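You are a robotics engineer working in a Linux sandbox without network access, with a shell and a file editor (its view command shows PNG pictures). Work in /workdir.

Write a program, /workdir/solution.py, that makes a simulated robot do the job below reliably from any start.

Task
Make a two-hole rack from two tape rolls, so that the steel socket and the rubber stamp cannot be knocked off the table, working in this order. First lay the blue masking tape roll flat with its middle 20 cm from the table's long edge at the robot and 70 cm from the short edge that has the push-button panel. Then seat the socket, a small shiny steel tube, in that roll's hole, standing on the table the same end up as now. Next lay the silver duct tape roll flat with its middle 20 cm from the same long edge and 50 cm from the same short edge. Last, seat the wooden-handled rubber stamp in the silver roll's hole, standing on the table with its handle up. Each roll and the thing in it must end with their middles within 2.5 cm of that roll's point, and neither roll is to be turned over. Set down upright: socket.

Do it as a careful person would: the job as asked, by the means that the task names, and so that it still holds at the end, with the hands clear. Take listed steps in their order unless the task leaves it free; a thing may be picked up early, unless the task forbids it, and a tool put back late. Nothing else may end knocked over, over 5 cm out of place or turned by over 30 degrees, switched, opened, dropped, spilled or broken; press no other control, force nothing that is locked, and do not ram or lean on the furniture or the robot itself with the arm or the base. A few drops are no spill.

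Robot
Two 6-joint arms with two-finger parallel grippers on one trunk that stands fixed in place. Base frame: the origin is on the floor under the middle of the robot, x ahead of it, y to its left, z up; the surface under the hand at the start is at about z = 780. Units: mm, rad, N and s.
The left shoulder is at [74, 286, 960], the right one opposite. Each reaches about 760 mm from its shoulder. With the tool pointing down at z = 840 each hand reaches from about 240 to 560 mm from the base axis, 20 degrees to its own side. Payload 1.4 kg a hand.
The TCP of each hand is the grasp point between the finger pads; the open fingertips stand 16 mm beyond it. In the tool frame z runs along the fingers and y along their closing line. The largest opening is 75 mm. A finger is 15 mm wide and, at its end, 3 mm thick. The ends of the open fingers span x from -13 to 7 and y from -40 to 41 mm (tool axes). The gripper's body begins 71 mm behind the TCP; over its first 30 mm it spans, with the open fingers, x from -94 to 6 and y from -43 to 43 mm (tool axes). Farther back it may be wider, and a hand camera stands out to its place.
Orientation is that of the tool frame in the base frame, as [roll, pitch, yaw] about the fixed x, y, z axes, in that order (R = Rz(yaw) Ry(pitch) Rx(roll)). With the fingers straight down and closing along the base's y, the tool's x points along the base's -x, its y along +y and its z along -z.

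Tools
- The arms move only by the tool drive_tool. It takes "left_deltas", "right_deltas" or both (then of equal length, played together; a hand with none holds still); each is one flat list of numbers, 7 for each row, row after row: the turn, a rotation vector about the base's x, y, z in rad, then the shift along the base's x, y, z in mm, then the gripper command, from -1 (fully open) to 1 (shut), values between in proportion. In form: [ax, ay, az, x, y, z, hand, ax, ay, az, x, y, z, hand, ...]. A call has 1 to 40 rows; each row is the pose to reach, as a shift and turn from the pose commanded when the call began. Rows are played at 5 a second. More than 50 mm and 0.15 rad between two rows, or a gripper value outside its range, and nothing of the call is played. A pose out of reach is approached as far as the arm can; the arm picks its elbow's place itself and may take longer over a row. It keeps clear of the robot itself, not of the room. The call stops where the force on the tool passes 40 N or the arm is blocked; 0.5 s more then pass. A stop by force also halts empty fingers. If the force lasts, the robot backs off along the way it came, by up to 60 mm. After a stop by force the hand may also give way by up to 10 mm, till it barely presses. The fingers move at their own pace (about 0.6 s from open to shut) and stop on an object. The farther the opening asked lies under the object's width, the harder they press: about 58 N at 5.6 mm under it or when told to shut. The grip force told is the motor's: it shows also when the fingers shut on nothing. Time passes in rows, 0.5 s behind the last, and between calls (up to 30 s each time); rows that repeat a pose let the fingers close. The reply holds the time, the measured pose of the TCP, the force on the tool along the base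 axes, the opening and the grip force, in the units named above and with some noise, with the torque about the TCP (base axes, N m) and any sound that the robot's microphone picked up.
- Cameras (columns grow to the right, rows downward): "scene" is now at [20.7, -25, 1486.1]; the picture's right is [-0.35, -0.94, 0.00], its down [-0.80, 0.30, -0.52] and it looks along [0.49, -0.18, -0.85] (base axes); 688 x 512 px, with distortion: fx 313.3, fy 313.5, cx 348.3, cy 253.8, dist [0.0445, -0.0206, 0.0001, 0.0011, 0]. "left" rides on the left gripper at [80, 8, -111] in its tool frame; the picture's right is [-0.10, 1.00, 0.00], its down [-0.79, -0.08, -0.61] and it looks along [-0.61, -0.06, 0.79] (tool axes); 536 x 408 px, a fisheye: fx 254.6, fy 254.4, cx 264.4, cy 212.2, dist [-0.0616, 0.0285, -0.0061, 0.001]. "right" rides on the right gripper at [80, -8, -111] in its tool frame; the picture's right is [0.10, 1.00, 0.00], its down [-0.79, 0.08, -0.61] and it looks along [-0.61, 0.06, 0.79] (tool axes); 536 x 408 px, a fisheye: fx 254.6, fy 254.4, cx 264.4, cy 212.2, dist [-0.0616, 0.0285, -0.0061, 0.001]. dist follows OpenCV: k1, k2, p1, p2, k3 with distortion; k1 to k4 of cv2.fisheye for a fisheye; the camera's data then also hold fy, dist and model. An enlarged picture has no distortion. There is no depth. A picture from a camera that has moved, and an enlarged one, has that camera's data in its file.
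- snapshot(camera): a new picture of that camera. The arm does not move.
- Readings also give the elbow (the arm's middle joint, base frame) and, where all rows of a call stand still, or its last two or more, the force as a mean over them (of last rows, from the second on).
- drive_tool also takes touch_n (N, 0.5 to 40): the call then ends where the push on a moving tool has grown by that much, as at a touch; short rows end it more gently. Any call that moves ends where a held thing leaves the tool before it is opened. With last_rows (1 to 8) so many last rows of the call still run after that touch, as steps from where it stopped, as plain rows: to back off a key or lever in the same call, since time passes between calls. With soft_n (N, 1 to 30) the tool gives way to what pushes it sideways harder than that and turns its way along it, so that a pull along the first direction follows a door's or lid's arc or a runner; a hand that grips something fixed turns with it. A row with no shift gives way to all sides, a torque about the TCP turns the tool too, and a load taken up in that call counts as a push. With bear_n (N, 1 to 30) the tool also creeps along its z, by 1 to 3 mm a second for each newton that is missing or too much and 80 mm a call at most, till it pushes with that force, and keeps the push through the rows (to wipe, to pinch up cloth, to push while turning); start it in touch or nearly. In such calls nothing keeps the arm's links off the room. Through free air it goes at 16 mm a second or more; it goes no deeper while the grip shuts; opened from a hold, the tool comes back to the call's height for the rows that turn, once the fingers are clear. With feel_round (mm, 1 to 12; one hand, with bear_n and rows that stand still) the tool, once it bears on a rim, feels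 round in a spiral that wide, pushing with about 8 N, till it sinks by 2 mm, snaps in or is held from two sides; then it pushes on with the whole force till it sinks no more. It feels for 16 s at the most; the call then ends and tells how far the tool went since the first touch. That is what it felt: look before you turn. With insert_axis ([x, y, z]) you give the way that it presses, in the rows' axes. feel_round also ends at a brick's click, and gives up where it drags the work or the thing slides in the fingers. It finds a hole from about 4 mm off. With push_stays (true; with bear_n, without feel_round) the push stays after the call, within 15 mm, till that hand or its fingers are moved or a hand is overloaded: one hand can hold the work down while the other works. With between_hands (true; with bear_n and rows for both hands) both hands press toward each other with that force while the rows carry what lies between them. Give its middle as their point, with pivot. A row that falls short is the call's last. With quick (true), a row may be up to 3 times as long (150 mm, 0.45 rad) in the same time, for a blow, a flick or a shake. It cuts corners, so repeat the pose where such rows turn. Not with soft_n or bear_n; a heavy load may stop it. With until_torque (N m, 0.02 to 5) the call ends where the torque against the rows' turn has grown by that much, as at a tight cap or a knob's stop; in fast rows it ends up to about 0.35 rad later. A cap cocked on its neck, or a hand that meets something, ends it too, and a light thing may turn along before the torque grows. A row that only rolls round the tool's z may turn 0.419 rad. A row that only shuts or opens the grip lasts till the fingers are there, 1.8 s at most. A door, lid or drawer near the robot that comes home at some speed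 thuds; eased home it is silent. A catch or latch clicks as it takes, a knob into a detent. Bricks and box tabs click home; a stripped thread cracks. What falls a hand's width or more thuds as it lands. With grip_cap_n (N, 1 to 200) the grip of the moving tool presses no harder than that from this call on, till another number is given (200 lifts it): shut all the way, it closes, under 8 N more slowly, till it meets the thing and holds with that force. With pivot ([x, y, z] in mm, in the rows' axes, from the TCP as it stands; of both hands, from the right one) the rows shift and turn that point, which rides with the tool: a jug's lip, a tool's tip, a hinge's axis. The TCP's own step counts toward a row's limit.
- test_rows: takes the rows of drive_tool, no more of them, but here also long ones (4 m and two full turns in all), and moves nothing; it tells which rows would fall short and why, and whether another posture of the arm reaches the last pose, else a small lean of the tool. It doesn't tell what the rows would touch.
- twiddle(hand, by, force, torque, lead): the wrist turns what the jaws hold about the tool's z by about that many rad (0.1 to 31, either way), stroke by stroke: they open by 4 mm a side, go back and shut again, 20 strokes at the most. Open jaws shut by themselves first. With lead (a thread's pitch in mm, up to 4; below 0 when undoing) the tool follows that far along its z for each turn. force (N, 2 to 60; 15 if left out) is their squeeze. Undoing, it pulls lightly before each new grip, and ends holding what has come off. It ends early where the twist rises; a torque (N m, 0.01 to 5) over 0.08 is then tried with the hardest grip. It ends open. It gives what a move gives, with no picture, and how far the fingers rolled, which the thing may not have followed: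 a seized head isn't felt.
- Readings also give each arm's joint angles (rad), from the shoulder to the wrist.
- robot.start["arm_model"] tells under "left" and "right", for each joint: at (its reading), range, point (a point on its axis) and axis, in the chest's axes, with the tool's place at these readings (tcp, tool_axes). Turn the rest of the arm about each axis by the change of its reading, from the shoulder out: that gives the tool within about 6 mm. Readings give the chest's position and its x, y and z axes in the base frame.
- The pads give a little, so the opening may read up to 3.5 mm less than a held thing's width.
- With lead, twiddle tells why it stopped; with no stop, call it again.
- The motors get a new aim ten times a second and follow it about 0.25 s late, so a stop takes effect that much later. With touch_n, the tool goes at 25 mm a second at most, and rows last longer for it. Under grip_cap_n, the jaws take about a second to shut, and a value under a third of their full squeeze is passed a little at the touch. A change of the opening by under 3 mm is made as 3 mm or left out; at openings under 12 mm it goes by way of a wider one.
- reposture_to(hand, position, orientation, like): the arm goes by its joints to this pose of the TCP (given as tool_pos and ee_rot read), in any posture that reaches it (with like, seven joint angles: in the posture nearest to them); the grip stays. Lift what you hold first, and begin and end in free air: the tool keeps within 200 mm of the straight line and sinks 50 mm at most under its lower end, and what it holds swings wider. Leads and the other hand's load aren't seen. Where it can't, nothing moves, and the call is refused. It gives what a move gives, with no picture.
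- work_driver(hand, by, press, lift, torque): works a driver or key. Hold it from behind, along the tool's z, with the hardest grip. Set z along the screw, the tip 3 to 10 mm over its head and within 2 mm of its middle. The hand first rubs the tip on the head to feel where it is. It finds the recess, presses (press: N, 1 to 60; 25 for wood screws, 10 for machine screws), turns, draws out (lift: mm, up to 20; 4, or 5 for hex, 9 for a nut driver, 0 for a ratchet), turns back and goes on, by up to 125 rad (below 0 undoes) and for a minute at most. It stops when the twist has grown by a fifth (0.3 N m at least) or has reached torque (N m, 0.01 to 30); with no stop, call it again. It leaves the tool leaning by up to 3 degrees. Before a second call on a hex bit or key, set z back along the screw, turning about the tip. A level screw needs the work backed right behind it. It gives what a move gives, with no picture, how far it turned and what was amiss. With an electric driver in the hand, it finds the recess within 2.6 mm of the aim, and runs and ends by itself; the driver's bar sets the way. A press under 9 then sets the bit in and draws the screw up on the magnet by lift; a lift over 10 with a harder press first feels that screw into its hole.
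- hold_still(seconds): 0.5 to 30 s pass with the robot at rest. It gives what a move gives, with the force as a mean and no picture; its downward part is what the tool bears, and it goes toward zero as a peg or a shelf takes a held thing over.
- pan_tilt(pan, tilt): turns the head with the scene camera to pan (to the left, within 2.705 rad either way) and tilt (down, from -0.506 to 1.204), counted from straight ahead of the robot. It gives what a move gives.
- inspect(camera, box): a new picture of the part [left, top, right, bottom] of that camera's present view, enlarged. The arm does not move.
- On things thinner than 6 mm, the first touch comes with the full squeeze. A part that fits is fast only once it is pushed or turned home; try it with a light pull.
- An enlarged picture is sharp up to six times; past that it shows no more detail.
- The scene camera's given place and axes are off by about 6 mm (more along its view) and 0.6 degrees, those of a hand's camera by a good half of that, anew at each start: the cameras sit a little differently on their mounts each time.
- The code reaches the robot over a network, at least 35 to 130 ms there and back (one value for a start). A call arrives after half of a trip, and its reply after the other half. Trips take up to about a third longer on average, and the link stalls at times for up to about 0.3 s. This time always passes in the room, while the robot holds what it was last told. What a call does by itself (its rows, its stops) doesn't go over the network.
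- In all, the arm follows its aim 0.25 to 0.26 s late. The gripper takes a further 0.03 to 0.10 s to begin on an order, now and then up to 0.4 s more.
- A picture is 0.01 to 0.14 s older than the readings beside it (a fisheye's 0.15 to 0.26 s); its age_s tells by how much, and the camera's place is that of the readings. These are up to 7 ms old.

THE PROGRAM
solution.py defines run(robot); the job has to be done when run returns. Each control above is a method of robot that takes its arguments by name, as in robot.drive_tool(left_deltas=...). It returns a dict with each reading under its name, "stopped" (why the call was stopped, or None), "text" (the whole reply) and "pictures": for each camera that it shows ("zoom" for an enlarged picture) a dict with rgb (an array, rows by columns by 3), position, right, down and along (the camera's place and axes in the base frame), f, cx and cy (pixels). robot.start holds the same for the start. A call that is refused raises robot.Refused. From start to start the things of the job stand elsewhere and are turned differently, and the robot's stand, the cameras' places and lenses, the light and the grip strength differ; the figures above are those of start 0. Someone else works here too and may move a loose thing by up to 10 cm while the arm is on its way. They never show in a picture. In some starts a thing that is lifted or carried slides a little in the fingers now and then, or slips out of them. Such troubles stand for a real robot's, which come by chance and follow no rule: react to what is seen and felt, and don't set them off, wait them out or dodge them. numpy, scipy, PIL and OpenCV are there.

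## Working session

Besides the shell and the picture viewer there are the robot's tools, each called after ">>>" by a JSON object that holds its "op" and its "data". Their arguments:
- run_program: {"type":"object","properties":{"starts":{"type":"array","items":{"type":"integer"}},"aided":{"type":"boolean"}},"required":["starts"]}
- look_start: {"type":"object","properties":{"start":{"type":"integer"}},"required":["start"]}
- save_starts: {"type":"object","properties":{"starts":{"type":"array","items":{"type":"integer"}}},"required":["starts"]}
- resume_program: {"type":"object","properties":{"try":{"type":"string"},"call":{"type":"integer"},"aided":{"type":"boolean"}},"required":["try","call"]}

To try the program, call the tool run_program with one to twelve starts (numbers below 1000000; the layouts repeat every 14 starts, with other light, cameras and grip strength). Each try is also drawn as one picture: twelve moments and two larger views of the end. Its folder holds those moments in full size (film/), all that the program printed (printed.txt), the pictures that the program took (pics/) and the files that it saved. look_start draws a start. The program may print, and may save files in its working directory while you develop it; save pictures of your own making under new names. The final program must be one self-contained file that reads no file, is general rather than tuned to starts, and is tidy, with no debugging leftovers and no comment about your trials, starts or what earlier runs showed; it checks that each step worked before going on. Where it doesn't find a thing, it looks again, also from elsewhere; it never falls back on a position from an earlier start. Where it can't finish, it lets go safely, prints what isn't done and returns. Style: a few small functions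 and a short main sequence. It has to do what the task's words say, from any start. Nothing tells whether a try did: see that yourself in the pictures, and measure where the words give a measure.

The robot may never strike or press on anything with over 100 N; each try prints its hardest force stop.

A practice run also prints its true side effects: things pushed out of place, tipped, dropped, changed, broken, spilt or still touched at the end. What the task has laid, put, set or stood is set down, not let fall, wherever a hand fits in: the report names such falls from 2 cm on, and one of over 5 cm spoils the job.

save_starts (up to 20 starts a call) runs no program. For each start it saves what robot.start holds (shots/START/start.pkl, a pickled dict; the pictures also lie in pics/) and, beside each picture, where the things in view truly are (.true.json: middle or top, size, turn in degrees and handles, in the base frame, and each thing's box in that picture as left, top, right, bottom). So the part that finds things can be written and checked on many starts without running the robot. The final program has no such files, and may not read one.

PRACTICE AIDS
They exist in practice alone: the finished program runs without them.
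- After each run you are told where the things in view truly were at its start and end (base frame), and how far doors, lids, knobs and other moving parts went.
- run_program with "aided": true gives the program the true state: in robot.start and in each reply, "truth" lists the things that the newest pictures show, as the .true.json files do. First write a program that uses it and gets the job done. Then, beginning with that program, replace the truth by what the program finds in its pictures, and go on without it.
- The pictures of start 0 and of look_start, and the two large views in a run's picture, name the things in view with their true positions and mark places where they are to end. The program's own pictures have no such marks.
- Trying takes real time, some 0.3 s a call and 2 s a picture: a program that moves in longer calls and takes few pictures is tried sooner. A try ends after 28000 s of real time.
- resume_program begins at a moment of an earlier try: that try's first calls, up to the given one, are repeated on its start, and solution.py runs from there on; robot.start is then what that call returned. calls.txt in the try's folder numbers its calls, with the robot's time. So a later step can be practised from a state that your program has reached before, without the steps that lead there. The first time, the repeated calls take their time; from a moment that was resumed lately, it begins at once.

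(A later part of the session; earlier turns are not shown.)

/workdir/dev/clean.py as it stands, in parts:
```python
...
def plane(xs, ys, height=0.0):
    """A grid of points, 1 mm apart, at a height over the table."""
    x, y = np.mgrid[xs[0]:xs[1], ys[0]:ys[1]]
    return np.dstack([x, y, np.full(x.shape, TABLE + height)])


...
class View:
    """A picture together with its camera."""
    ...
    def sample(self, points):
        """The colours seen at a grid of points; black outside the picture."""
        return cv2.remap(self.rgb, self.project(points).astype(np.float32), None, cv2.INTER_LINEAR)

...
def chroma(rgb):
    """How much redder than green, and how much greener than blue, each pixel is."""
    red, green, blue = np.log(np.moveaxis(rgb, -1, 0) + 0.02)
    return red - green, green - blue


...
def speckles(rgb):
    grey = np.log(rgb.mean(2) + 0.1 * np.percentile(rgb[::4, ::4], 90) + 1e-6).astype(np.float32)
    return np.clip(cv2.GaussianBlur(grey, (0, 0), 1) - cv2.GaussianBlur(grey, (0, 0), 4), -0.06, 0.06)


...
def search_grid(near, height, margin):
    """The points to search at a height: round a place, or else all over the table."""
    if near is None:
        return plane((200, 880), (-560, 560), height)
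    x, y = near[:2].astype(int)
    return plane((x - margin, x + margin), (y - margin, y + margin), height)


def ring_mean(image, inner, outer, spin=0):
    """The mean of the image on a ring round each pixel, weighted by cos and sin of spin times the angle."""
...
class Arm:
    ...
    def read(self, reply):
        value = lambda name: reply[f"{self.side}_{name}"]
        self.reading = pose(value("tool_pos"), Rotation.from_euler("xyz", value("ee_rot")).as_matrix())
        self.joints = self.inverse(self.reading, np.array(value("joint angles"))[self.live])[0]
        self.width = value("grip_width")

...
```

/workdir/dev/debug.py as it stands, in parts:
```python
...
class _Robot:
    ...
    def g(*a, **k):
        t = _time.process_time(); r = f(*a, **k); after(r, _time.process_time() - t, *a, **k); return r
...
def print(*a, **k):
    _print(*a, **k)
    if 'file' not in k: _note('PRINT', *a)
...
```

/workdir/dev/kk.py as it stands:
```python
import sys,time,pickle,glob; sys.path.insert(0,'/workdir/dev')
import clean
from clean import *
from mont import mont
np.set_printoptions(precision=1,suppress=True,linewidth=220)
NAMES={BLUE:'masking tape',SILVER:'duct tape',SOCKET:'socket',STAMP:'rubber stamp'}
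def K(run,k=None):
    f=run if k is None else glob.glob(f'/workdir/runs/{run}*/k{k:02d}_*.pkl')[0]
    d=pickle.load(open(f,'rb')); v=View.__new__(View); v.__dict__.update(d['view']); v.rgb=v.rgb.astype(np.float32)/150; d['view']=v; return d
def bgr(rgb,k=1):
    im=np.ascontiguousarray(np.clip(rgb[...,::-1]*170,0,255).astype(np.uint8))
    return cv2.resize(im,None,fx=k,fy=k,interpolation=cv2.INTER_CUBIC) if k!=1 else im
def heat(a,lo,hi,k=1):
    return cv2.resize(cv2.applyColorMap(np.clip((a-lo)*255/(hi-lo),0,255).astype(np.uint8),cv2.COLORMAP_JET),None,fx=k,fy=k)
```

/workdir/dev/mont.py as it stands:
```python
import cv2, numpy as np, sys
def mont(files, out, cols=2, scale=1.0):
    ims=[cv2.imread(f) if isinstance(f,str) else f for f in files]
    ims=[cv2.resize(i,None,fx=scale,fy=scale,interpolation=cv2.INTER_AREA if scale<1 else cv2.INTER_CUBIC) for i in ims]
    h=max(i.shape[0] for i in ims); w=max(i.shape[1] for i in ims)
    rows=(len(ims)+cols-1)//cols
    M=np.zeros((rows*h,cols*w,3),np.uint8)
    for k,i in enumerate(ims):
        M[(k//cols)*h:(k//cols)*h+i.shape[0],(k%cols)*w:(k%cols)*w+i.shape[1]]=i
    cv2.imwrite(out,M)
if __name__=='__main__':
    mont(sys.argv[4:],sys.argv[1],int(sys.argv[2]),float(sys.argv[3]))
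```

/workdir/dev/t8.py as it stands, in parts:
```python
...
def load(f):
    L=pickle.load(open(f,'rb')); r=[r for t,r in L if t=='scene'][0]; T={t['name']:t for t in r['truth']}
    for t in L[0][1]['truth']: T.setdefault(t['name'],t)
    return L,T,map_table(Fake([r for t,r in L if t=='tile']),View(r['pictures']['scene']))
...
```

```bash
cd /workdir; grep -v "  follow" runs/008_start3/notes.txt | tail -32 | cut -c1-220; echo; grep -E "PLAN|SURVEY|PRINT|STOP|LOWERED|fit|     " runs/008_start5/notes.txt | cut -c1-200 | grep -vE "tape roll \[|   socket" | tail -40; cat runs/008_start1/notes.txt | tail -6 | cut -c1-200
```

```text
[25 t=45] look k03 right [ 436.3 -301.6  835.3] tilt 24.9 head 7 error [ 1.1 -2.6  3.9] [-1.1 -1.4  2.2] w 48.0 2.4s
[25 t=45]   find blue masking tape roll [ 438.4 -253.3  780. ] tilt 0.0 head -0 near [ 438.1 -253.6  780. ] true [435.0, -252.0, 792.0] tilt 0 yaw 76.0 z [780.0, 805.0] 0.0s
[28 t=51]   grip 0 18.7 50.7 [ 445.5 -299.4  798.7] tilt 25.0 head 7
[28 t=51] TAKEN blue masking tape roll [ 9.1 46.7 16.2] [-42.3  -0.2 -90.6]
[32 t=55] look k04 right [ 532.3 -180.4  835.3] tilt 25.1 head 20 error [ 2.6 -3.3  3.2] [-1.1 -1.4  2.2] w 18.7 2.1s
[34 t=59] look k05 right [ 530.9 -177.   807.7] tilt 24.9 head 20 error [ 2.7 -3.6  2.7] [-1.  -1.4  2.2] w 18.7 2.0s
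[41 t=68] LOWERED -1.0788540784648148
[42 t=70]   grip 36.7 36.5 0.0 [ 528.3 -171.9  798.1] tilt 24.8 head 20
[52 t=79] SURVEY k06 6.9s points [array([ 513.4, -134. ]), array([513.8,  66. ])] eye [  31.5    7.8 1488.1]
[52 t=79]     blue masking tape roll [ 519.9 -130.8  780. ] tilt 0.0 head -0 true [516.0, -129.0, 792.0] tilt 0 yaw 81.0 z [780.0, 805.0]
[52 t=79]     silver duct tape roll [439.1 230.1 780. ] tilt 0.0 head -0 true [435.0, 231.0, 804.0] tilt 0 yaw -73.0 z [780.0, 828.0]
[52 t=79]     socket [418.4  58.1 780. ] tilt 0.0 head -0 true [415.0, 59.0, 794.0] tilt 0 yaw 28.0 z [780.0, 808.0]
[52 t=79]     rubber stamp [707.1 -90.7 780. ] tilt 0.0 head 90 true [701.0, -88.0, 819.0] tilt 0 yaw -90.0 z [780.0, 858.0]
[52 t=79] PLAN socket right [418.4  58.1 800. ] tilt 25.0 head 45 -> [ 519.9 -130.8  800. ] tilt 25.0 head 20 1.1s
[53 t=89]   grip 48 47.7 0.0 [ 148.4 -591.4 1018.8] tilt 11.3 head -73
[56 t=99] look k07 right [402.7  44.  891.5] tilt 26.0 head 47 error [1.9 0.7 1.7] [-0.7 -1.7  2.4] w 47.7 2.0s
[56 t=99]   find socket [418.6  57.9 780. ] tilt 0.0 head -0 near [418.4  58.1 780. ] true [415.0, 59.0, 794.0] tilt 0 yaw 28.0 z [780.0, 808.0] 0.0s
[60 t=105] look k08 right [413.   50.1 834.3] tilt 24.8 head 45 error [ 3.  -0.7  0.1] [-0.7 -1.6  2.2] w 47.7 2.0s
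[60 t=105]   find socket [418.9  58.5 780. ] tilt 0.0 head -0 near [418.4  58.1 780. ] true [415.0, 59.0, 794.0] tilt 0 yaw 28.0 z [780.0, 808.0] 0.0s
[65 t=113]   grip 0 17.8 51.1 [418.8  60.3 801. ] tilt 25.1 head 45
[65 t=113] TAKEN socket [10.  -1.4 18.5] [-42.4   0.3 -90.6]
[70 t=120] look k09 right [ 518.4 -129.3  854.1] tilt 25.4 head 20 error [ 2.1 -0.9  2.7] [-0.9 -1.5  2.4] w 17.8 2.1s
[73 t=124] look k10 right [ 521.7 -128.9  836.1] tilt 24.9 head 20 error [ 2.4 -1.7  1.9] [-1.  -1.5  2.3] w 17.8 2.1s
[79 t=133] LOWERED -1.5212196201093775
[80 t=134] STOP/SOUND drive_tool stopped in row 1 (right hand): the force on the tool passed its limit at 40 N (the readings are from after the stop); the commanded pose is now the measured one ["right joints allow a tur
[80 t=134] PRINT the right arm was stopped: stopped in row 1 (right hand): the force on the tool passed its limit at 40 N (the readings are from after the stop); the commanded pose is now the measured one
[88 t=135] SURVEY k11 5.7s points [array([ 513.1, -134. ]), array([513.5,  66. ])] eye [  31.5    7.8 1488. ]
[88 t=135]     blue masking tape roll [ 519.6 -130.7  780. ] tilt 0.0 head -0 true [516.0, -129.0, 792.0] tilt 0 yaw 81.0 z [780.0, 805.0]
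[88 t=135]     silver duct tape roll [439.1 230.1 780. ] tilt 0.0 head -0 true [435.0, 231.0, 804.0] tilt 0 yaw -73.0 z [780.0, 828.0]
[88 t=135]     socket None true [517.0, -128.0, 794.0] tilt 0 yaw 4.0 z [780.0, 808.0]
[88 t=135]     rubber stamp [707.  -90.6 780. ] tilt 0.0 head 90 true [701.0, -88.0, 819.0] tilt 0 yaw -90.0 z [780.0, 858.0]
[88 t=135] PRINT not found: ['socket']

[20 t=21] SURVEY k01 7.8s points [array([ 560.9, -180.7]), array([561.8,  19.3])] eye [  32.8    7.7 1512.2]
[20 t=21]     rubber stamp [697.  -33.8 780. ] tilt 0.0 head 91 true [697.0, -33.0, 819.0] tilt 0 yaw -90.0 z [780.0, 858.0]
[20 t=21] PLAN blue masking tape roll right [ 516.9 -248.   799. ] tilt 25.0 head 12 -> [ 571.8 -226.4  799. ] tilt 25.0 head 13 3.4s
[41 t=67] LOWERED -1.2860993212121912
[52 t=78] SURVEY k06 7.1s points [array([ 561. , -180.7]), array([561.8,  19.2])] eye [  32.8    7.7 1512. ]
[52 t=78]     rubber stamp [697.9 -33.9 780. ] tilt 0.0 head 95 true [697.0, -33.0, 819.0] tilt 0 yaw -90.0 z [780.0, 858.0]
[52 t=78] PLAN socket right [489.  -62.1 800. ] tilt 25.0 head 29 -> [ 567.3 -179.3  800. ] tilt 25.0 head 13 1.5s
[74 t=124] LOWERED -1.7429705747081243
[85 t=135] SURVEY k11 4.9s points [array([ 561.2, -180.6]), array([561.9,  19.4])] eye [  32.8    7.7 1512.2]
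[85 t=135]     rubber stamp [697.  -33.9 780. ] tilt 0.0 head 90 true [697.0, -33.0, 819.0] tilt 0 yaw -90.0 z [780.0, 858.0]
[85 t=135] PLAN silver duct tape roll left [451.2 146.3 814. ] tilt 35.0 head -15 -> [538.7 -22.3 814. ] tilt 35.0 head -29 2.8s
[108 t=180] LOWERED 0.3427854067520002
[119 t=193] SURVEY k16 7.3s points [array([ 561.8, -179.6]), array([562.6,  20.4])] eye [  32.8    7.7 1513.7]
[119 t=193]     rubber stamp [698.4 -34.  780. ] tilt 0.0 head 90 true [697.0, -33.0, 819.0] tilt 0 yaw -90.0 z [780.0, 858.0]
[119 t=193] PLAN silver duct tape roll left [551.  -30.5 814. ] tilt 35.0 head -29 -> [539.4 -21.3 814. ] tilt 35.0 head -29 4.0s
[146 t=246] LOWERED 0.11978428402233021
[157 t=259] SURVEY k21 7.5s points [array([ 561.8, -179.6]), array([562.6,  20.4])] eye [  32.8    7.7 1513.8]
[157 t=259]     rubber stamp [698.3 -33.9 780. ] tilt 0.0 head 90 true [697.0, -33.0, 819.0] tilt 0 yaw -90.0 z [780.0, 858.0]
[157 t=259] PLAN silver duct tape roll left [554.  -26.6 814. ] tilt 35.0 head -29 -> [539.5 -21.3 814. ] tilt 35.0 head -29 3.1s
[183 t=313] LOWERED -0.35755959935011106
[194 t=325] SURVEY k26 15.8s points [array([ 561.8, -179.5]), array([562.7,  20.5])] eye [  32.8    7.7 1513.8]
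[194 t=325]     rubber stamp [698.5 -33.9 780. ] tilt 0.0 head 90 true [697.0, -33.0, 819.0] tilt 0 yaw -90.0 z [780.0, 858.0]
[194 t=325] PLAN silver duct tape roll left [548.2 -29.5 814. ] tilt 35.0 head -29 -> [539.5 -21.2 814. ] tilt 35.0 head -29 3.1s
[217 t=383] LOWERED -0.21606341552706
[228 t=396] SURVEY k31 6.5s points [array([ 561.9, -179.4]), array([562.7,  20.5])] eye [  32.8    7.7 1513.8]
[228 t=396]     rubber stamp [698.6 -33.9 780. ] tilt 0.0 head 90 true [697.0, -33.0, 819.0] tilt 0 yaw -90.0 z [780.0, 858.0]
[228 t=396] PLAN rubber stamp right [698.6 -33.9 841. ] tilt 64.0 head 23 -> [572.5  15.7 841. ] tilt 64.0 head 32 2.2s
[242 t=432]   fit 0.81 [572.9  18.1 922.5] tilt 6.6 head 104 guess [573.4  16.1 922.2] tilt 1.1 head 99 true [571.0, 18.0, 962.0] tilt 1 yaw -80.0 z [923.0, 1002.0]
[250 t=443] LOWERED 0.08911822915342782
[20 t=25] SURVEY k01 7.1s points [array([ 513. , -141.1]), array([513.8,  58.9])] eye [  31.6    7.8 1497.1]
[20 t=25]     blue masking tape roll [ 461.7 -317.8  780. ] tilt 0.0 head -0 true [459.0, -308.0, 792.0] tilt 0 yaw 114.0 z [780.0, 805.0]
[20 t=25]     silver duct tape roll [539.5 107.9 780. ] tilt 0.0 head -0 true [535.0, 117.0, 804.0] tilt 0 yaw -92.0 z [780.0, 828.0]
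[20 t=25]     socket None true [365.0, -52.0, 794.0] tilt 0 yaw 9.0 z [780.0, 808.0]
[20 t=25]     rubber stamp [ 683.1 -202.9  780. ] tilt 0.0 head 90 true [679.0, -192.0, 819.0] tilt 0 yaw -90.0 z [780.0, 858.0]
[20 t=25] PRINT not found: ['socket']
```

```bash
cd /workdir; grep -vE "  follow|     (blue|silver|socket)" runs/008_start2/notes.txt | tail -42 | cut -c1-220
```

```text
[106 t=172] LOWERED -2.2070789494533756
[107 t=173]   grip 38.8 38.9 0.0 [438.9  26.4 812.1] tilt 25.9 head -30
[117 t=184] SURVEY k16 5.2s points [array([ 459.6, -129.5]), array([461.1,  70.4])] eye [  31.5    7.8 1507.4]
[117 t=184]     rubber stamp [611.  -10.6 780. ] tilt 0.0 head 90 true [612.0, -8.0, 819.0] tilt 0 yaw -90.0 z [780.0, 858.0]
[117 t=184] PLAN rubber stamp right [611.  -10.6 841. ] tilt 45.0 head 28 -> [466.6  64.5 841. ] tilt 45.0 head 42 1.5s
[118 t=192]   grip 61 61.4 0.1 [ 149.1 -589.5 1022.5] tilt 11.8 head -72
[121 t=202] look k17 right [577.1 -30.2 921.9] tilt 45.7 head 30 error [-1.7 -4.2  2.5] [-2.2 -2.2  2.4] w 61.4 1.6s
[121 t=202]   find rubber stamp [611.3 -10.4 780. ] tilt 0.0 head 87 near [611.  -10.6 780. ] true [612.0, -8.0, 819.0] tilt 0 yaw -90.0 z [780.0, 858.0] 0.1s
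[126 t=208] look k18 right [595.4 -18.7 871.4] tilt 44.6 head 28 error [-2.  -4.3  1.7] [-2.2 -2.3  2.5] w 61.4 1.6s
[126 t=208]   find rubber stamp [611.3 -10.6 780. ] tilt 0.0 head 88 near [611.  -10.6 780. ] true [612.0, -8.0, 819.0] tilt 0 yaw -90.0 z [780.0, 858.0] 0.1s
[130 t=215]   grip 0 29.4 49.6 [611.8 -10.7 839.9] tilt 45.2 head 27
[130 t=215] TAKEN rubber stamp [42.7  0.1 42. ] [-70.9   0.5 -70.5]
[134 t=220] look k19 right [469.7  64.4 910.2] tilt 45.8 head 42 error [-0.1 -3.1  0.4] [-1.9 -2.7  2.4] w 29.4 1.8s
[134 t=220]   fit 0.95 [468.   63.8 852.6] tilt 13.4 head 101 guess [469.6  64.8 850.3] tilt 0.6 head 103 true [469.0, 66.0, 890.0] tilt 1 yaw -75.0 z [851.0, 930.0]
[137 t=224] look k20 right [478.2  75.8 894.8] tilt 32.7 head 42 error [ 1.4 -3.2  0.6] [-1.3 -2.3  2.9] w 29.4 2.1s
[141 t=231] LOWERED 6.647959042229559
[142 t=232]   grip 47.4 47.5 0.1 [478.2  76.7 839.3] tilt 33.2 head 42
[152 t=243] SURVEY k21 6.6s points [array([ 459.6, -129.5]), array([461.1,  70.5])] eye [  31.5    7.8 1507.5]
[152 t=243]     rubber stamp [480.   69.4 780. ] tilt 0.0 head 100 true [472.0, 70.0, 819.0] tilt 0 yaw -76.0 z [780.0, 858.0]
[152 t=243] PLAN rubber stamp left [480.   69.4 841. ] tilt 25.0 head -29 -> [468.1  67.5 841. ] tilt 25.0 head -30 1.1s
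[153 t=252]   grip 61 60.7 0.0 [ 150.7  594.  1022.4] tilt 11.6 head 73
[155 t=260] look k22 left [461.3  81.5 928. ] tilt 22.4 head -32 error [ 2.3  4.9 -1.9] [ 3.6  0.8 -2.8] w 60.7 1.8s
[155 t=260]   find rubber stamp None near [480.   69.4 780. ] true [472.0, 70.0, 819.0] tilt 0 yaw -76.0 z [780.0, 858.0] 0.2s
[156 t=263]   grip 78.7 74.9 0.0 [460.9  81.7 926.6] tilt 22.2 head -32
[156 t=263] PRINT the left arm does not reach far enough
[164 t=264] SURVEY k23 9.1s points None eye [  31.5    7.8 1507.3]
[164 t=264]     rubber stamp [479.6  70.  780. ] tilt 0.0 head 100 true [472.0, 70.0, 819.0] tilt 0 yaw -76.0 z [780.0, 858.0]
[164 t=264] PRINT Traceback (most recent call last):
  File "solution.py", line 749, in run
    try: _run(_Robot(robot))
         ~~~~^^^^^^^^^^^^^^^
  File "solution.py", line 681, in run
    left = [thing for thing in ORDER if not is_done(scene, thing)]
                                            ~~~~~~~^^^^^^^^^^^^^^
  File "solution.py", line 656, in is_done
    return norm(scene.places[thing][:3, 3] - goal_of(scene, thing)) < 12
                                             ~~~~~~~^^^^^^^^^^^^^^
  File "solution.py", line 652, in goal_of
    return scene.places[SEATS[thing]][:3, 3] if thing in SEATS else scene.points[thing]
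                                                                    ~~~~~~~~~~~~^^^^^^^
TypeError: 'NoneType' object is not subscriptable
```

```bash
cd /workdir; sed -n '/TAKEN socket/,/PRINT/p' runs/008_start3/notes.txt | cut -c1-190; echo; awk '/PLAN silver/{n++} n==2' runs/008_start5/notes.txt | cut -c1-200 | head -42
```

```text
[65 t=113] TAKEN socket [10.  -1.4 18.5] [-42.4   0.3 -90.6]
[66 t=115]   follow right 1 [418.3  59.7 844.9] tilt 24.6 head 45 off [-0.5 -0.6 -6.1] [-0.4  0.4 -0. ] F [0.9, 0.2, -1.9] w 17.8
[67 t=116]   follow right 1 [419.3  60.6 853.5] tilt 24.8 head 45 off [0.5 0.3 2.5] [-0.2  0.2  0.2] F [5.9, 6.5, -0.9] w 17.8
[68 t=117]   follow right 1 [418.4  59.2 851.4] tilt 25.4 head 45 off [-0.4 -1.1  0.4] [ 0.1 -0.3 -0.3] F [3.6, 1.4, -1.3] w 17.8
[69 t=120]   follow right 9 [ 519.3 -129.1  851.5] tilt 25.6 head 20 off [-1.2 -0.   0.5] [ 0.7 -0.3 -0.4] F [-5.0, -1.8, -0.9] w 17.8
[70 t=120] look k09 right [ 518.4 -129.3  854.1] tilt 25.4 head 20 error [ 2.1 -0.9  2.7] [-0.9 -1.5  2.4] w 17.8 2.1s
[71 t=123]   follow right 1 [ 521.4 -130.8  835.8] tilt 24.7 head 20 off [ 0.9 -1.7 -0.2] [-0.6  0.1  0.1] F [-2.8, -0.8, 1.7] w 17.8
[72 t=124]   follow right 1 [ 521.4 -128.1  836.9] tilt 24.9 head 20 off [0.9 1.  0.9] [ 0.2  0.2 -0.1] F [2.1, 0.0, -0.6] w 17.8
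[73 t=124] look k10 right [ 521.7 -128.9  836.1] tilt 24.9 head 20 error [ 2.4 -1.7  1.9] [-1.  -1.5  2.3] w 17.8 2.1s
[74 t=128]   follow right 1 [ 520.7 -129.3  812.1] tilt 25.4 head 20 off [ 0.2 -0.2  1.2] [ 0.1 -0.3  0. ] F [0.5, -0.3, 1.4] w 17.8
[75 t=128]   follow right 1 [ 518.9 -130.1  805.6] tilt 24.6 head 20 off [-1.6 -1.  -1.5] [-0.3  0.4 -0.1] F [-4.0, -1.8, 0.5] w 17.8
[76 t=130]   follow right 1 [ 520.4 -128.2  800.8] tilt 25.3 head 20 off [-0.1  0.9  0.2] [ 0.2 -0.2  0.3] F [4.1, 1.5, 0.5] w 17.8
[77 t=131]   follow right 1 [ 521.1 -128.8  799.4] tilt 25.3 head 20 off [0.6 0.3 3.6] [-0.  -0.3 -0.1] F [-6.1, -2.3, 4.0] w 17.8
[78 t=132]   follow right 1 [ 522.2 -128.8  799.7] tilt 25.4 head 20 off [1.7 0.3 5.3] [ 0.1 -0.3  0. ] F [-0.4, 0.2, 4.6] w 17.8
[79 t=133]   follow right 1 [ 522.4 -128.6  799.4] tilt 25.4 head 20 off [1.9 0.5 4.7] [ 0.1 -0.3  0. ] F [-3.9, -0.9, 5.6] w 17.8
[79 t=133] LOWERED -1.5212196201093775
[80 t=134] STOP/SOUND drive_tool stopped in row 1 (right hand): the force on the tool passed its limit at 40 N (the readings are from after the stop); the commanded pose is now the measured 
[80 t=134] PRINT the right arm was stopped: stopped in row 1 (right hand): the force on the tool passed its limit at 40 N (the readings are from after the stop); the commanded pose is now th

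[119 t=193] PLAN silver duct tape roll left [551.  -30.5 814. ] tilt 35.0 head -29 -> [539.4 -21.3 814. ] tilt 35.0 head -29 4.0s
[120 t=206]   grip 49.5 49.0 0.0 [ 149.   591.1 1020.8] tilt 11.8 head 73
[122 t=216]   follow left 2 [525.3 -15.1 897.4] tilt 34.6 head -29 off [1.3 0.3 0.8] [0.6 0.1 0.2] F [-1.8, 0.6, 1.5] w 49.0
[123 t=216] look k17 left [517.3 -11.8 898.9] tilt 34.1 head -30 error [-8.   3.3  1.5] [ 2.4 -0.6 -0.6] w 49.0 2.0s
[123 t=216]   find silver duct tape roll [574.3  11.2 780. ] tilt 0.0 head -0 near [574.4  11.1 780. ] true [572.0, 11.0, 804.0] tilt 0 yaw 103.0 z [780.0, 828.0] 0.1s
[124 t=220]   follow left 1 [540.6 -24.1 848.1] tilt 35.1 head -30 off [ 0.9 -0.  -0.3] [-0.4  0.1 -0.2] F [5.8, -4.4, 1.3] w 49.0
[125 t=220] look k18 left [538.1 -22.3 845.7] tilt 34.3 head -29 error [-10.5   5.1  -0.9] [ 3.3 -0.2 -0.4] w 49.0 2.2s
[125 t=220]   find silver duct tape roll [574.4  11.3 780. ] tilt 0.0 head -0 near [574.4  11.1 780. ] true [572.0, 11.0, 804.0] tilt 0 yaw 103.0 z [780.0, 828.0] 0.1s
[126 t=224]   follow left 1 [547.6 -28.5 811.7] tilt 34.4 head -29 off [-3.4  1.9 -2.3] [0.4 0.4 0.1] F [-4.1, 2.4, -0.3] w 49.0
[127 t=225]   follow left 1 [552.7 -32.  815.2] tilt 35.5 head -30 off [ 1.7 -1.6  1.2] [-0.1 -0.5 -0.3] F [0.5, 0.0, -0.1] w 49.0
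[128 t=226]   follow left 1 [552.5 -31.1 816.1] tilt 35.2 head -29 off [ 1.5 -0.7  2.1] [-0.2 -0.1  0.1] F [3.6, -2.6, -0.2] w 49.0
[129 t=227]   follow left 1 [552.4 -31.2 816. ] tilt 35.2 head -29 off [ 1.4 -0.8  2. ] [-0.2 -0.1  0.1] F [3.9, -2.5, 0.7] w 49.0
[130 t=228]   grip 0 21.3 51.3 [552.  -30.1 815.2] tilt 35.1 head -29
[130 t=228] TAKEN silver duct tape roll [20.6 47.2 28.3] [-57.5  -0.4 -81.8]
[131 t=229]   follow left 1 [541.3 -24.2 824.7] tilt 31.3 head -29 off [-10.7   5.9 -25.5] [1.8 3.3 0.1] F [-1.5, 1.1, -4.4] w 21.3
[132 t=230]   follow left 1 [552.8 -31.1 853.5] tilt 35.5 head -29 off [ 0.8 -1.   3.3] [-0.5 -0.2  0.1] F [-0.6, -0.6, -3.8] w 21.3
[133 t=231]   follow left 1 [552.3 -29.9 853.7] tilt 35.2 head -29 off [0.3 0.2 3.5] [-0.1 -0.1  0. ] F [-6.0, 4.0, -2.4] w 21.3
[134 t=232]   follow left 1 [551.7 -30.  848.8] tilt 35.1 head -29 off [-0.3  0.1 -1.4] [ 0.   0.  -0.1] F [1.1, -0.9, -0.8] w 21.3
[135 t=233]   follow left 1 [537.6 -19.7 843.1] tilt 34.0 head -29 off [-2.7  1.2 -7.1] [ 0.6  0.9 -0.1] F [6.8, -4.5, -3.4] w 21.3
[136 t=233] look k19 left [539.4 -21.5 842.6] tilt 34.6 head -29 error [-8.7  3.3 -1.4] [ 2.5 -0.3 -0.6] w 21.3 1.8s
[137 t=236]   follow left 1 [540.1 -23.1 829.2] tilt 35.8 head -29 off [-0.2 -2.1  4. ] [-0.3 -0.5 -0.2] F [-0.3, 2.0, -0.7] w 21.3
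[138 t=237]   follow left 1 [541.2 -19.9 828.7] tilt 35.5 head -29 off [0.9 1.1 3.5] [-0.1 -0.4  0.1] F [-5.7, 3.1, -2.9] w 21.3
[139 t=238]   follow left 1 [539.2 -22.6 826.7] tilt 35.0 head -29 off [-1.1 -1.6  1.5] [-0.1  0.2 -0.1] F [-6.8, 4.9, -2.1] w 21.3
[140 t=239]   follow left 1 [542.  -20.4 825.4] tilt 35.4 head -29 off [1.7 0.6 0.2] [-0.  -0.3  0.1] F [1.2, -0.1, -1.1] w 21.3
[141 t=239] look k20 left [542.1 -20.3 827. ] tilt 35.6 head -29 error [-8.6  3.4  0.2] [ 2.3 -0.5 -0.5] w 21.3 2.0s
[142 t=242]   follow left 1 [539.1 -22.1 825.7] tilt 35.1 head -30 off [-1.1 -1.2  0.5] [-0.2  0.1 -0.5] F [-0.6, -0.7, -1.1] w 21.3
[143 t=243]   follow left 1 [539.9 -21.  822. ] tilt 35.4 head -29 off [-0.3 -0.1  1.3] [ 0.  -0.3  0.2] F [1.0, -0.5, 0.3] w 21.3
[144 t=244]   follow left 1 [540.2 -19.1 815.9] tilt 34.9 head -29 off [-0.   1.8 -1.1] [0.2 0.2 0.2] F [-5.4, 3.1, -1.5] w 21.3
[145 t=245]   follow left 1 [541.1 -22.  816. ] tilt 35.5 head -29 off [ 0.9 -1.1  5.1] [-0.3 -0.3 -0.1] F [-5.5, 2.9, 0.1] w 21.3
[146 t=246]   follow left 1 [542.2 -23.6 815.3] tilt 35.9 head -29 off [ 2.  -2.7  4.3] [-0.4 -0.7 -0.3] F [-6.5, 4.5, 0.8] w 21.3
[146 t=246] LOWERED 0.11978428402233021
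[147 t=248]   grip 39.3 39.1 0.1 [542.9 -22.5 815.9] tilt 35.9 head -29
[148 t=251]   follow left 3 [490.4   9.8 997.6] tilt 37.4 head -30 off [ 7.  -1.8  3.8] [-0.2 -1.6 -0.6] F [-0.2, 1.1, -1.9] w 39.1
[149 t=258]   follow left 2 [ 151.3  590.8 1022.2] tilt 12.0 head 73 off [1.3 0.8 2.2] [0.6 0.1 0.1] F [2.3, 1.9, 1.8] w 39.1
[157 t=259] SURVEY k21 7.5s points [array([ 561.8, -179.6]), array([562.6,  20.4])] eye [  32.8    7.7 1513.8]
[157 t=259]     blue masking tape roll [ 568.6 -179.8  780. ] tilt 0.0 head -0 true [568.0, -179.0, 792.0] tilt 0 yaw 14.0 z [780.0, 805.0]
[157 t=259]     silver duct tape roll [577.   15.3 780. ] tilt 0.0 head -0 true [575.0, 16.0, 804.0] tilt 0 yaw 88.0 z [780.0, 828.0]
[157 t=259]     socket [ 569.4 -179.9  780. ] tilt 0.0 head -0 true [568.0, -179.0, 794.0] tilt 0 yaw -76.0 z [780.0, 808.0]
[157 t=259]     rubber stamp [698.3 -33.9 780. ] tilt 0.0 head 90 true [697.0, -33.0, 819.0] tilt 0 yaw -90.0 z [780.0, 858.0]
```

```bash
cd /workdir; grep STOP runs/008_start3/notes.txt; sed -n 76,82p runs/008_start3/calls.txt; ls runs/008_start3; cat > dev/t15.py <<'EOF'
from kk import *
ims=[bgr(K('008_start5',k)['view'].rgb) for k in (18,19,20,33,34,35)]+[bgr(K('008_start2',k)['view'].rgb) for k in (19,20,22)]
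d=K('008_start2',21); ims.append(bgr(d['view'].sample(plane((400,600),(-30,170))),2))
d=K('008_start1',1); ims.append(bgr(d['view'].sample(plane((320,420),(-110,-10),28)),4))
ims.append(bgr(K('008_start3',10)['view'].rgb))
mont(ims,'dev/m1.png',3,1)
EOF
python3 dev/t15.py
```

```text
[80 t=134] STOP/SOUND drive_tool stopped in row 1 (right hand): the force on the tool passed its limit at 40 N (the readings are from after the stop); the commanded pose is now the measured one ["right joints allow a turn about the tool's z of: [2.094, -2.094]", 'stops so far: 1, the hardest at 40 N', 'stopped in row 1 (right hand): the force on the tool passed its limit at 40 N (the readings are from after the stop); the commanded pose is now the measured one']
76 129.6 s drive_tool
77 130.6 s drive_tool
78 131.6 s drive_tool
79 132.7 s drive_tool
80 133.6 s drive_tool
81 134.7 s pan_tilt
82 134.8 s snapshot
calls.txt
film
film.png
k01_survey.pkl
k02_look.pkl
k03_look.pkl
k04_look.pkl
k05_look.pkl
k06_survey.pkl
k07_look.pkl
k08_look.pkl
k09_look.pkl
k10_look.pkl
k11_survey.pkl
notes.txt
pics
printed.txt
solution.py
```

View /workdir/dev/m1.png

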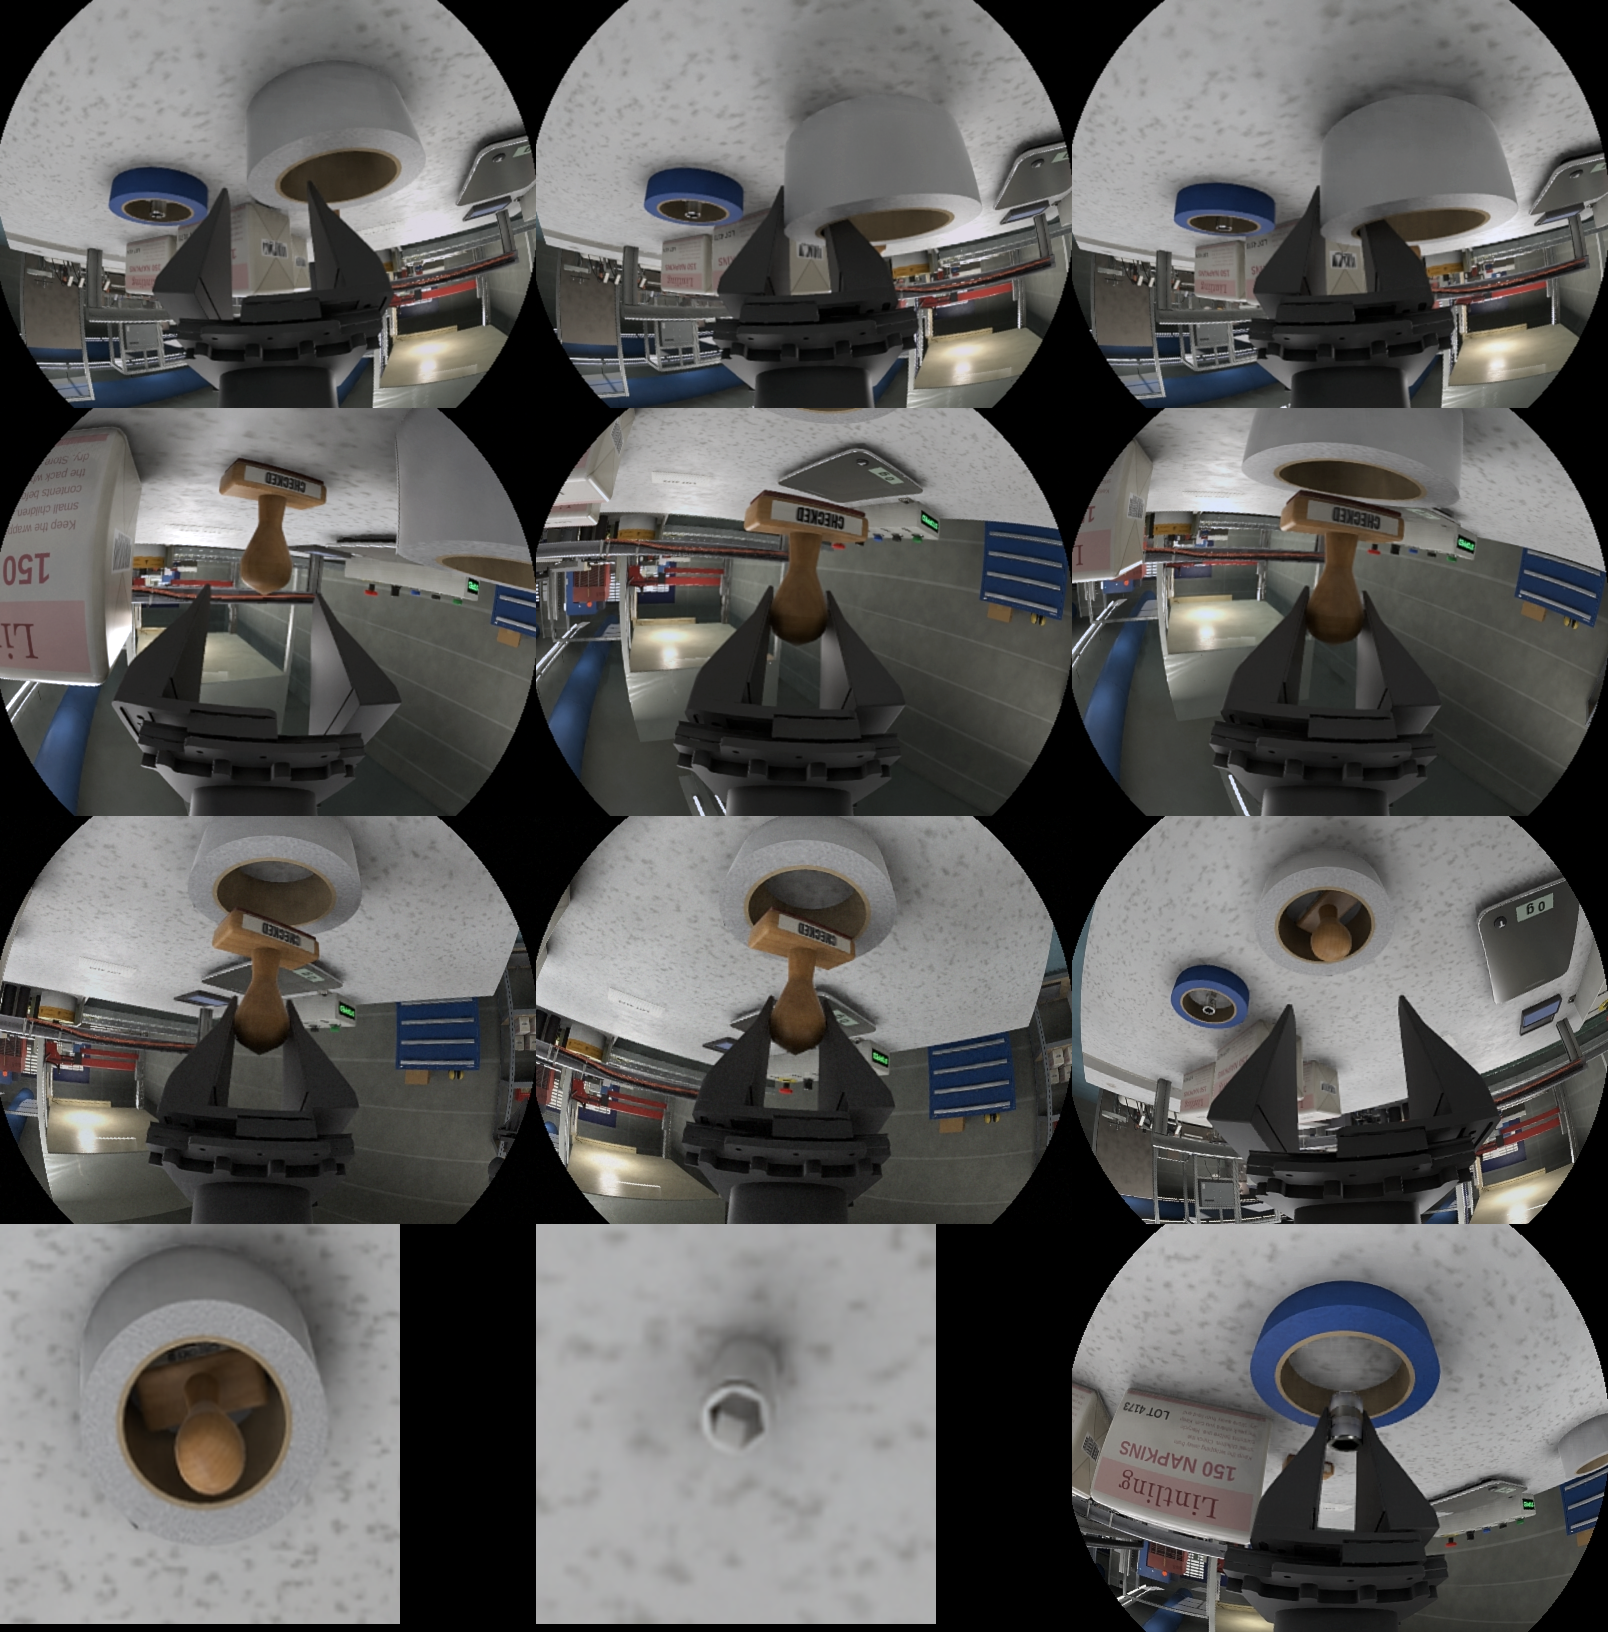

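```bash
cd /workdir; cat > solution.py <<'EOF'
def run(robot):
    show=lambda r: print([l for l in r['text'].split('\n') if l.startswith(('right_tool','right_con','right_grip','right_wr','right_ee','stop'))])
    show(robot.start)
    r=robot.drive_tool(right_deltas=[0,0,0,0,0,0,1-2*35.8/75]*2); show(r)
    robot.snapshot(camera='right')
    r=robot.drive_tool(right_deltas=[0,0,0,0,0,0,1-2*35.8/75]*2); show(r)
    robot.snapshot(camera='right')
EOF
```

```text
(no output)
```

>>> {"op": "resume_program", "data": {"try": "008_start3", "call": 79, "aided": true}}

```text
start 3: the program ran to its end; ended at 135 s after 4 calls; force stops 1, the hardest at 40 N; side effects: none; picture: runs/009_start3/film.png
truly, at the start (base frame, mm): masking tape middle [435.0, -252.0, 792.0], turned 76.0 degrees; white table front strip top [435.0, -300.0, 780.0], turned -90.0 degrees; socket middle [415.0, 59.0, 794.0], turned 28.0 degrees; duct tape middle [435.0, 231.0, 804.0], turned -73.0 degrees; rubber stamp middle [701.0, -88.0, 819.0], turned -90.0 degrees; white box middle [680.0, -450.0, 837.0], turned -97.0 degrees
truly, at the end (base frame, mm): masking tape middle [516.0, -129.0, 792.0], turned 81.0 degrees; white table front strip top [435.0, -300.0, 780.0], turned -90.0 degrees; socket middle [517.0, -128.0, 794.0], turned 4.0 degrees; duct tape middle [435.0, 231.0, 804.0], turned -73.0 degrees; rubber stamp middle [701.0, -88.0, 819.0], turned -90.0 degrees; white box middle [660.0, -230.0, 837.0], turned -86.0 degrees; white box middle [830.0, -280.0, 837.0], turned -93.0 degrees; white box middle [680.0, -450.0, 837.0], turned -97.0 degrees; kitchen scale tare button middle [634.0, 225.0, 799.0], slid to -0.0 (shut 0.0, open 2.0); index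 card middle [940.0, 30.0, 781.0], turned -87.0 degrees
truly, parts that move: belt start button slides from 0 (shut) to 4 (open) mm: -0 at the start, -0 to -0 on the way, -0 at the end; kitchen scale tare button slides from 0 (shut) to 2 (open) mm: -0 at the start, -0 to -0 on the way, -0 at the end
['right_tool_pos: [519.8, -126.8, 797.4]', 'right_ee_rot: [3.111, 0.424, -2.841]', 'right_contact_force: [-3.4, -0.2, 6.3]', 'right_wrist_torque: [-0.08, 0.15, 0.05]', 'right_grip_width: 17.8', 'right_grip_force: 50.6']
['right_tool_pos: [520.0, -125.7, 796.1]', 'right_ee_rot: [3.109, 0.427, -2.843]', 'right_contact_force: [-0.3, 0.7, 0.7]', 'right_wrist_torque: [-0.05, 0.01, 0.0]', 'right_grip_width: 35.9', 'right_grip_force: 0.1', 'stops so far: 1, the hardest at 40 N', 'stopped in row 1 (right hand): the force on the tool passed its limit at 40 N (the readings are from after the stop); the commanded pose is now the measured one']
['right_tool_pos: [520.1, -125.7, 796.0]', 'right_ee_rot: [3.109, 0.427, -2.843]', 'right_contact_force: [-0.1, 0.0, -0.6]', 'right_wrist_torque: [-0.03, -0.01, 0.0]', 'right_grip_width: 35.9', 'right_grip_force: 0.1', 'stops so far: 1, the hardest at 40 N']
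```

```bash
cd /workdir; cat > dev/swivel.py <<'EOF'
import re,sys,glob,numpy as np
num=lambda s:np.array(re.findall(r'-?\d+\.?\d*',s),float)
for f in sorted(sum((glob.glob(f'runs/{p}*/notes.txt') for p in sys.argv[1:]),[])):
    L=open(f).read().split('\n'); yaw={}; cur=None
    for i,l in enumerate(L):
        m=re.search(r'\]     (blue|silver).*?\[(.*?)\].*yaw (\S+)',l)
        if m:
            n=m.group(1); y=float(m.group(3))
            if cur and cur['n']==n and 'h1' in cur:
                rho=np.radians((y-yaw[n]-(cur['h1']-cur['h0'])+180)%360-180); t=np.radians(cur['t']); h=cur['held']
                hf=-h[0]*np.cos(t)+h[2]*np.sin(t); fw=-np.sin(rho)*h[1]
                print(f[5:16],n,'tilt',cur['t'],'side %.0f'%h[1],'rot %.0f'%np.degrees(rho),'held_fwd %.1f'%hf,'contact %.1f'%(fw+hf),'end err',(num(m.group(2))[:2]-pts[n!='blue']).round(1)); cur=None
            yaw[n]=y
        if 'SURVEY' in l and 'points [' in l: pts=num(l.split('points')[1].split('eye')[0]).reshape(2,2)
        m=re.search(r'TAKEN (blue|silver).*?\[(.*?)\]',l)
        if m: g=re.search(r'tilt (\S+) head (\S+)',L[i-1]); cur=dict(n=m.group(1),held=num(m.group(2)),t=float(g.group(1)),h0=float(g.group(2)))
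        if 'LOWERED' in l and cur: cur['h1']=float(re.search(r'head (\S+)',L[i-1]).group(1))
EOF
python3 dev/swivel.py 007 008
```

```text
007_start0/ blue tilt 24.7 side 47 rot -2 held_fwd 0.3 contact 1.9 end err []
008_start2/ blue tilt 25.1 side 49 rot -5 held_fwd -0.0 contact 4.3 end err []
008_start2/ silver tilt 25.3 side 48 rot -3 held_fwd -0.2 contact 2.3 end err [[[  7.  194. ]
  [  5.5  -5.9]]]
008_start3/ blue tilt 25.0 side 47 rot -8 held_fwd -1.4 contact 5.1 end err []
008_start5/ blue tilt 24.8 side 48 rot -5 held_fwd 0.8 contact 4.9 end err []
008_start5/ silver tilt 35.4 side 48 rot -13 held_fwd -2.7 contact 8.1 end err [[[ 12.6 190.7]
  [ 11.8  -9.3]]]
008_start5/ silver tilt 35.1 side 47 rot -15 held_fwd -0.6 contact 11.6 end err [[[ 15.2 194.9]
  [ 14.4  -5.1]]]
008_start5/ silver tilt 35.2 side 48 rot -12 held_fwd -1.0 contact 9.0 end err [[[  9.8 191.6]
  [  8.9  -8.4]]]
008_start5/ silver tilt 35.4 side 48 rot -9 held_fwd 0.3 contact 7.8 end err [[[ 10.6 195.1]
  [  9.8  -4.8]]]
```

```bash
cd /workdir; cat > dev/t9.py <<'EOF'
from kk import *
D=pickle.load(open('dev/maps.pkl','rb'))
S=[(s,View(pic),T['socket']) for s,(T,pic) in sorted(D.items())]
for f in sorted(glob.glob('runs/00[78]*/k01*')): d=K(f); S.append((f[5:15],d['view'],d['truth']['socket']))
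for s,top,T in S:
    rgb=top.sample(search_grid(None,28,0))
    grey = cv2.GaussianBlur(np.log(rgb.mean(2) + 0.1), (0, 0), 0.7)
    dx, dy = np.gradient(grey); slope = dx + 1j * dy
    t=np.array(T['centre'][:2]).astype(int)-(200,-560); out=[]
    dark=ring_mean(grey,12,18)-ring_mean(grey,-1,5.5)
    busy=ndimage.uniform_filter(np.abs(speckles(rgb)),9)
    clutter = (np.hypot(*chroma(cv2.GaussianBlur(rgb, (0, 0), 2))) > 0.05) | (rgb.mean(2) < 0.55)
    c2=clutter|(busy<0.45*np.median(busy[~clutter]))
    for c,cl,dk,k in ((.04,clutter,.4,2),(.04,c2,.2,2),(.04,c2,1e-3,2),(.03,c2,.25,2),(.04,c2,.25,1.5)):
        rim=ring_mean(slope ** 2 / (np.abs(slope) ** 2 + c ** 2), 6, 10, spin=2)
        sc = rim*np.clip(1-k*ring_mean(cl,14,40),0,1)*np.clip(dark/dk,0,1)
        v=sc[t[0]-20:t[0]+20,t[1]-20:t[1]+20].max(); sc[t[0]-25:t[0]+25,t[1]-25:t[1]+25]=0
        r,c=np.unravel_index(sc.argmax(),sc.shape); out.append(f'{v:.2f}/{sc.max():.2f}@{r+200},{c-560}')
    print(s,*out,'%.2f'%dark[t[0]-20:t[0]+20,t[1]-20:t[1]+20].max())
EOF
python3 dev/t9.py
```

```text
2 0.51/0.33@806,460 0.45/0.35@861,43 0.45/0.35@860,43 0.49/0.37@861,44 0.47/0.35@861,44 0.51
5 0.65/0.26@795,-439 0.54/0.25@456,-57 0.54/0.25@456,-57 0.57/0.30@456,-57 0.57/0.27@456,-57 0.74
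10 0.62/0.38@741,-188 0.52/0.26@658,462 0.52/0.26@658,462 0.54/0.28@661,458 0.55/0.32@658,462 0.57
13 0.76/0.32@806,449 0.65/0.30@672,374 0.65/0.30@672,374 0.68/0.31@672,374 0.68/0.35@672,374 0.68
14 0.70/0.30@636,366 0.59/0.28@636,366 0.59/0.28@636,366 0.63/0.30@636,366 0.62/0.33@636,367 0.52
15 0.73/0.31@657,414 0.66/0.34@338,-45 0.66/0.34@338,-45 0.69/0.35@338,-44 0.68/0.35@657,414 0.50
16 0.49/0.34@632,421 0.52/0.31@632,421 0.52/0.31@632,421 0.55/0.33@632,421 0.53/0.36@632,421 0.44
17 0.61/0.33@676,408 0.51/0.31@676,408 0.51/0.31@676,408 0.53/0.32@678,405 0.54/0.34@676,408 0.46
18 0.75/0.35@723,412 0.70/0.31@723,412 0.70/0.31@723,412 0.71/0.32@723,411 0.71/0.36@723,412 0.89
19 0.67/0.36@724,353 0.59/0.32@726,350 0.59/0.32@726,350 0.63/0.34@726,350 0.61/0.36@724,353 0.64
20 0.76/0.39@795,-197 0.68/0.23@724,465 0.68/0.23@724,465 0.70/0.24@724,465 0.70/0.28@724,465 0.76
21 0.78/0.32@670,408 0.71/0.29@670,408 0.71/0.29@670,408 0.73/0.30@670,408 0.73/0.33@670,408 0.73
22 0.56/0.33@665,355 0.52/0.31@665,355 0.52/0.31@665,355 0.55/0.33@666,352 0.53/0.34@665,355 0.50
23 0.58/0.36@607,455 0.54/0.36@856,88 0.54/0.36@856,88 0.56/0.38@856,88 0.56/0.37@856,88 0.43
24 0.61/0.37@753,-199 0.53/0.28@670,455 0.53/0.28@670,455 0.55/0.29@670,455 0.55/0.32@670,455 0.54
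25 0.62/0.32@690,417 0.53/0.30@690,417 0.53/0.30@690,417 0.57/0.32@690,417 0.55/0.34@690,417 0.67
007_start0 0.69/0.34@280,-185 0.59/0.30@280,-185 0.59/0.30@280,-185 0.62/0.34@280,-185 0.62/0.33@280,-185 0.43
008_start1 0.31/0.34@679,408 0.39/0.31@679,408 0.39/0.31@679,408 0.42/0.32@679,407 0.40/0.35@679,408 0.32
008_start2 0.54/0.31@629,412 0.51/0.35@874,44 0.51/0.36@873,44 0.55/0.37@874,45 0.52/0.36@874,45 0.46
008_start3 0.57/0.35@679,415 0.48/0.34@679,415 0.48/0.34@679,415 0.50/0.35@681,413 0.50/0.37@679,415 0.45
008_start5 0.71/0.27@816,-452 0.61/0.18@462,-53 0.61/0.18@462,-53 0.63/0.23@462,-53 0.64/0.23@727,365 0.73
```

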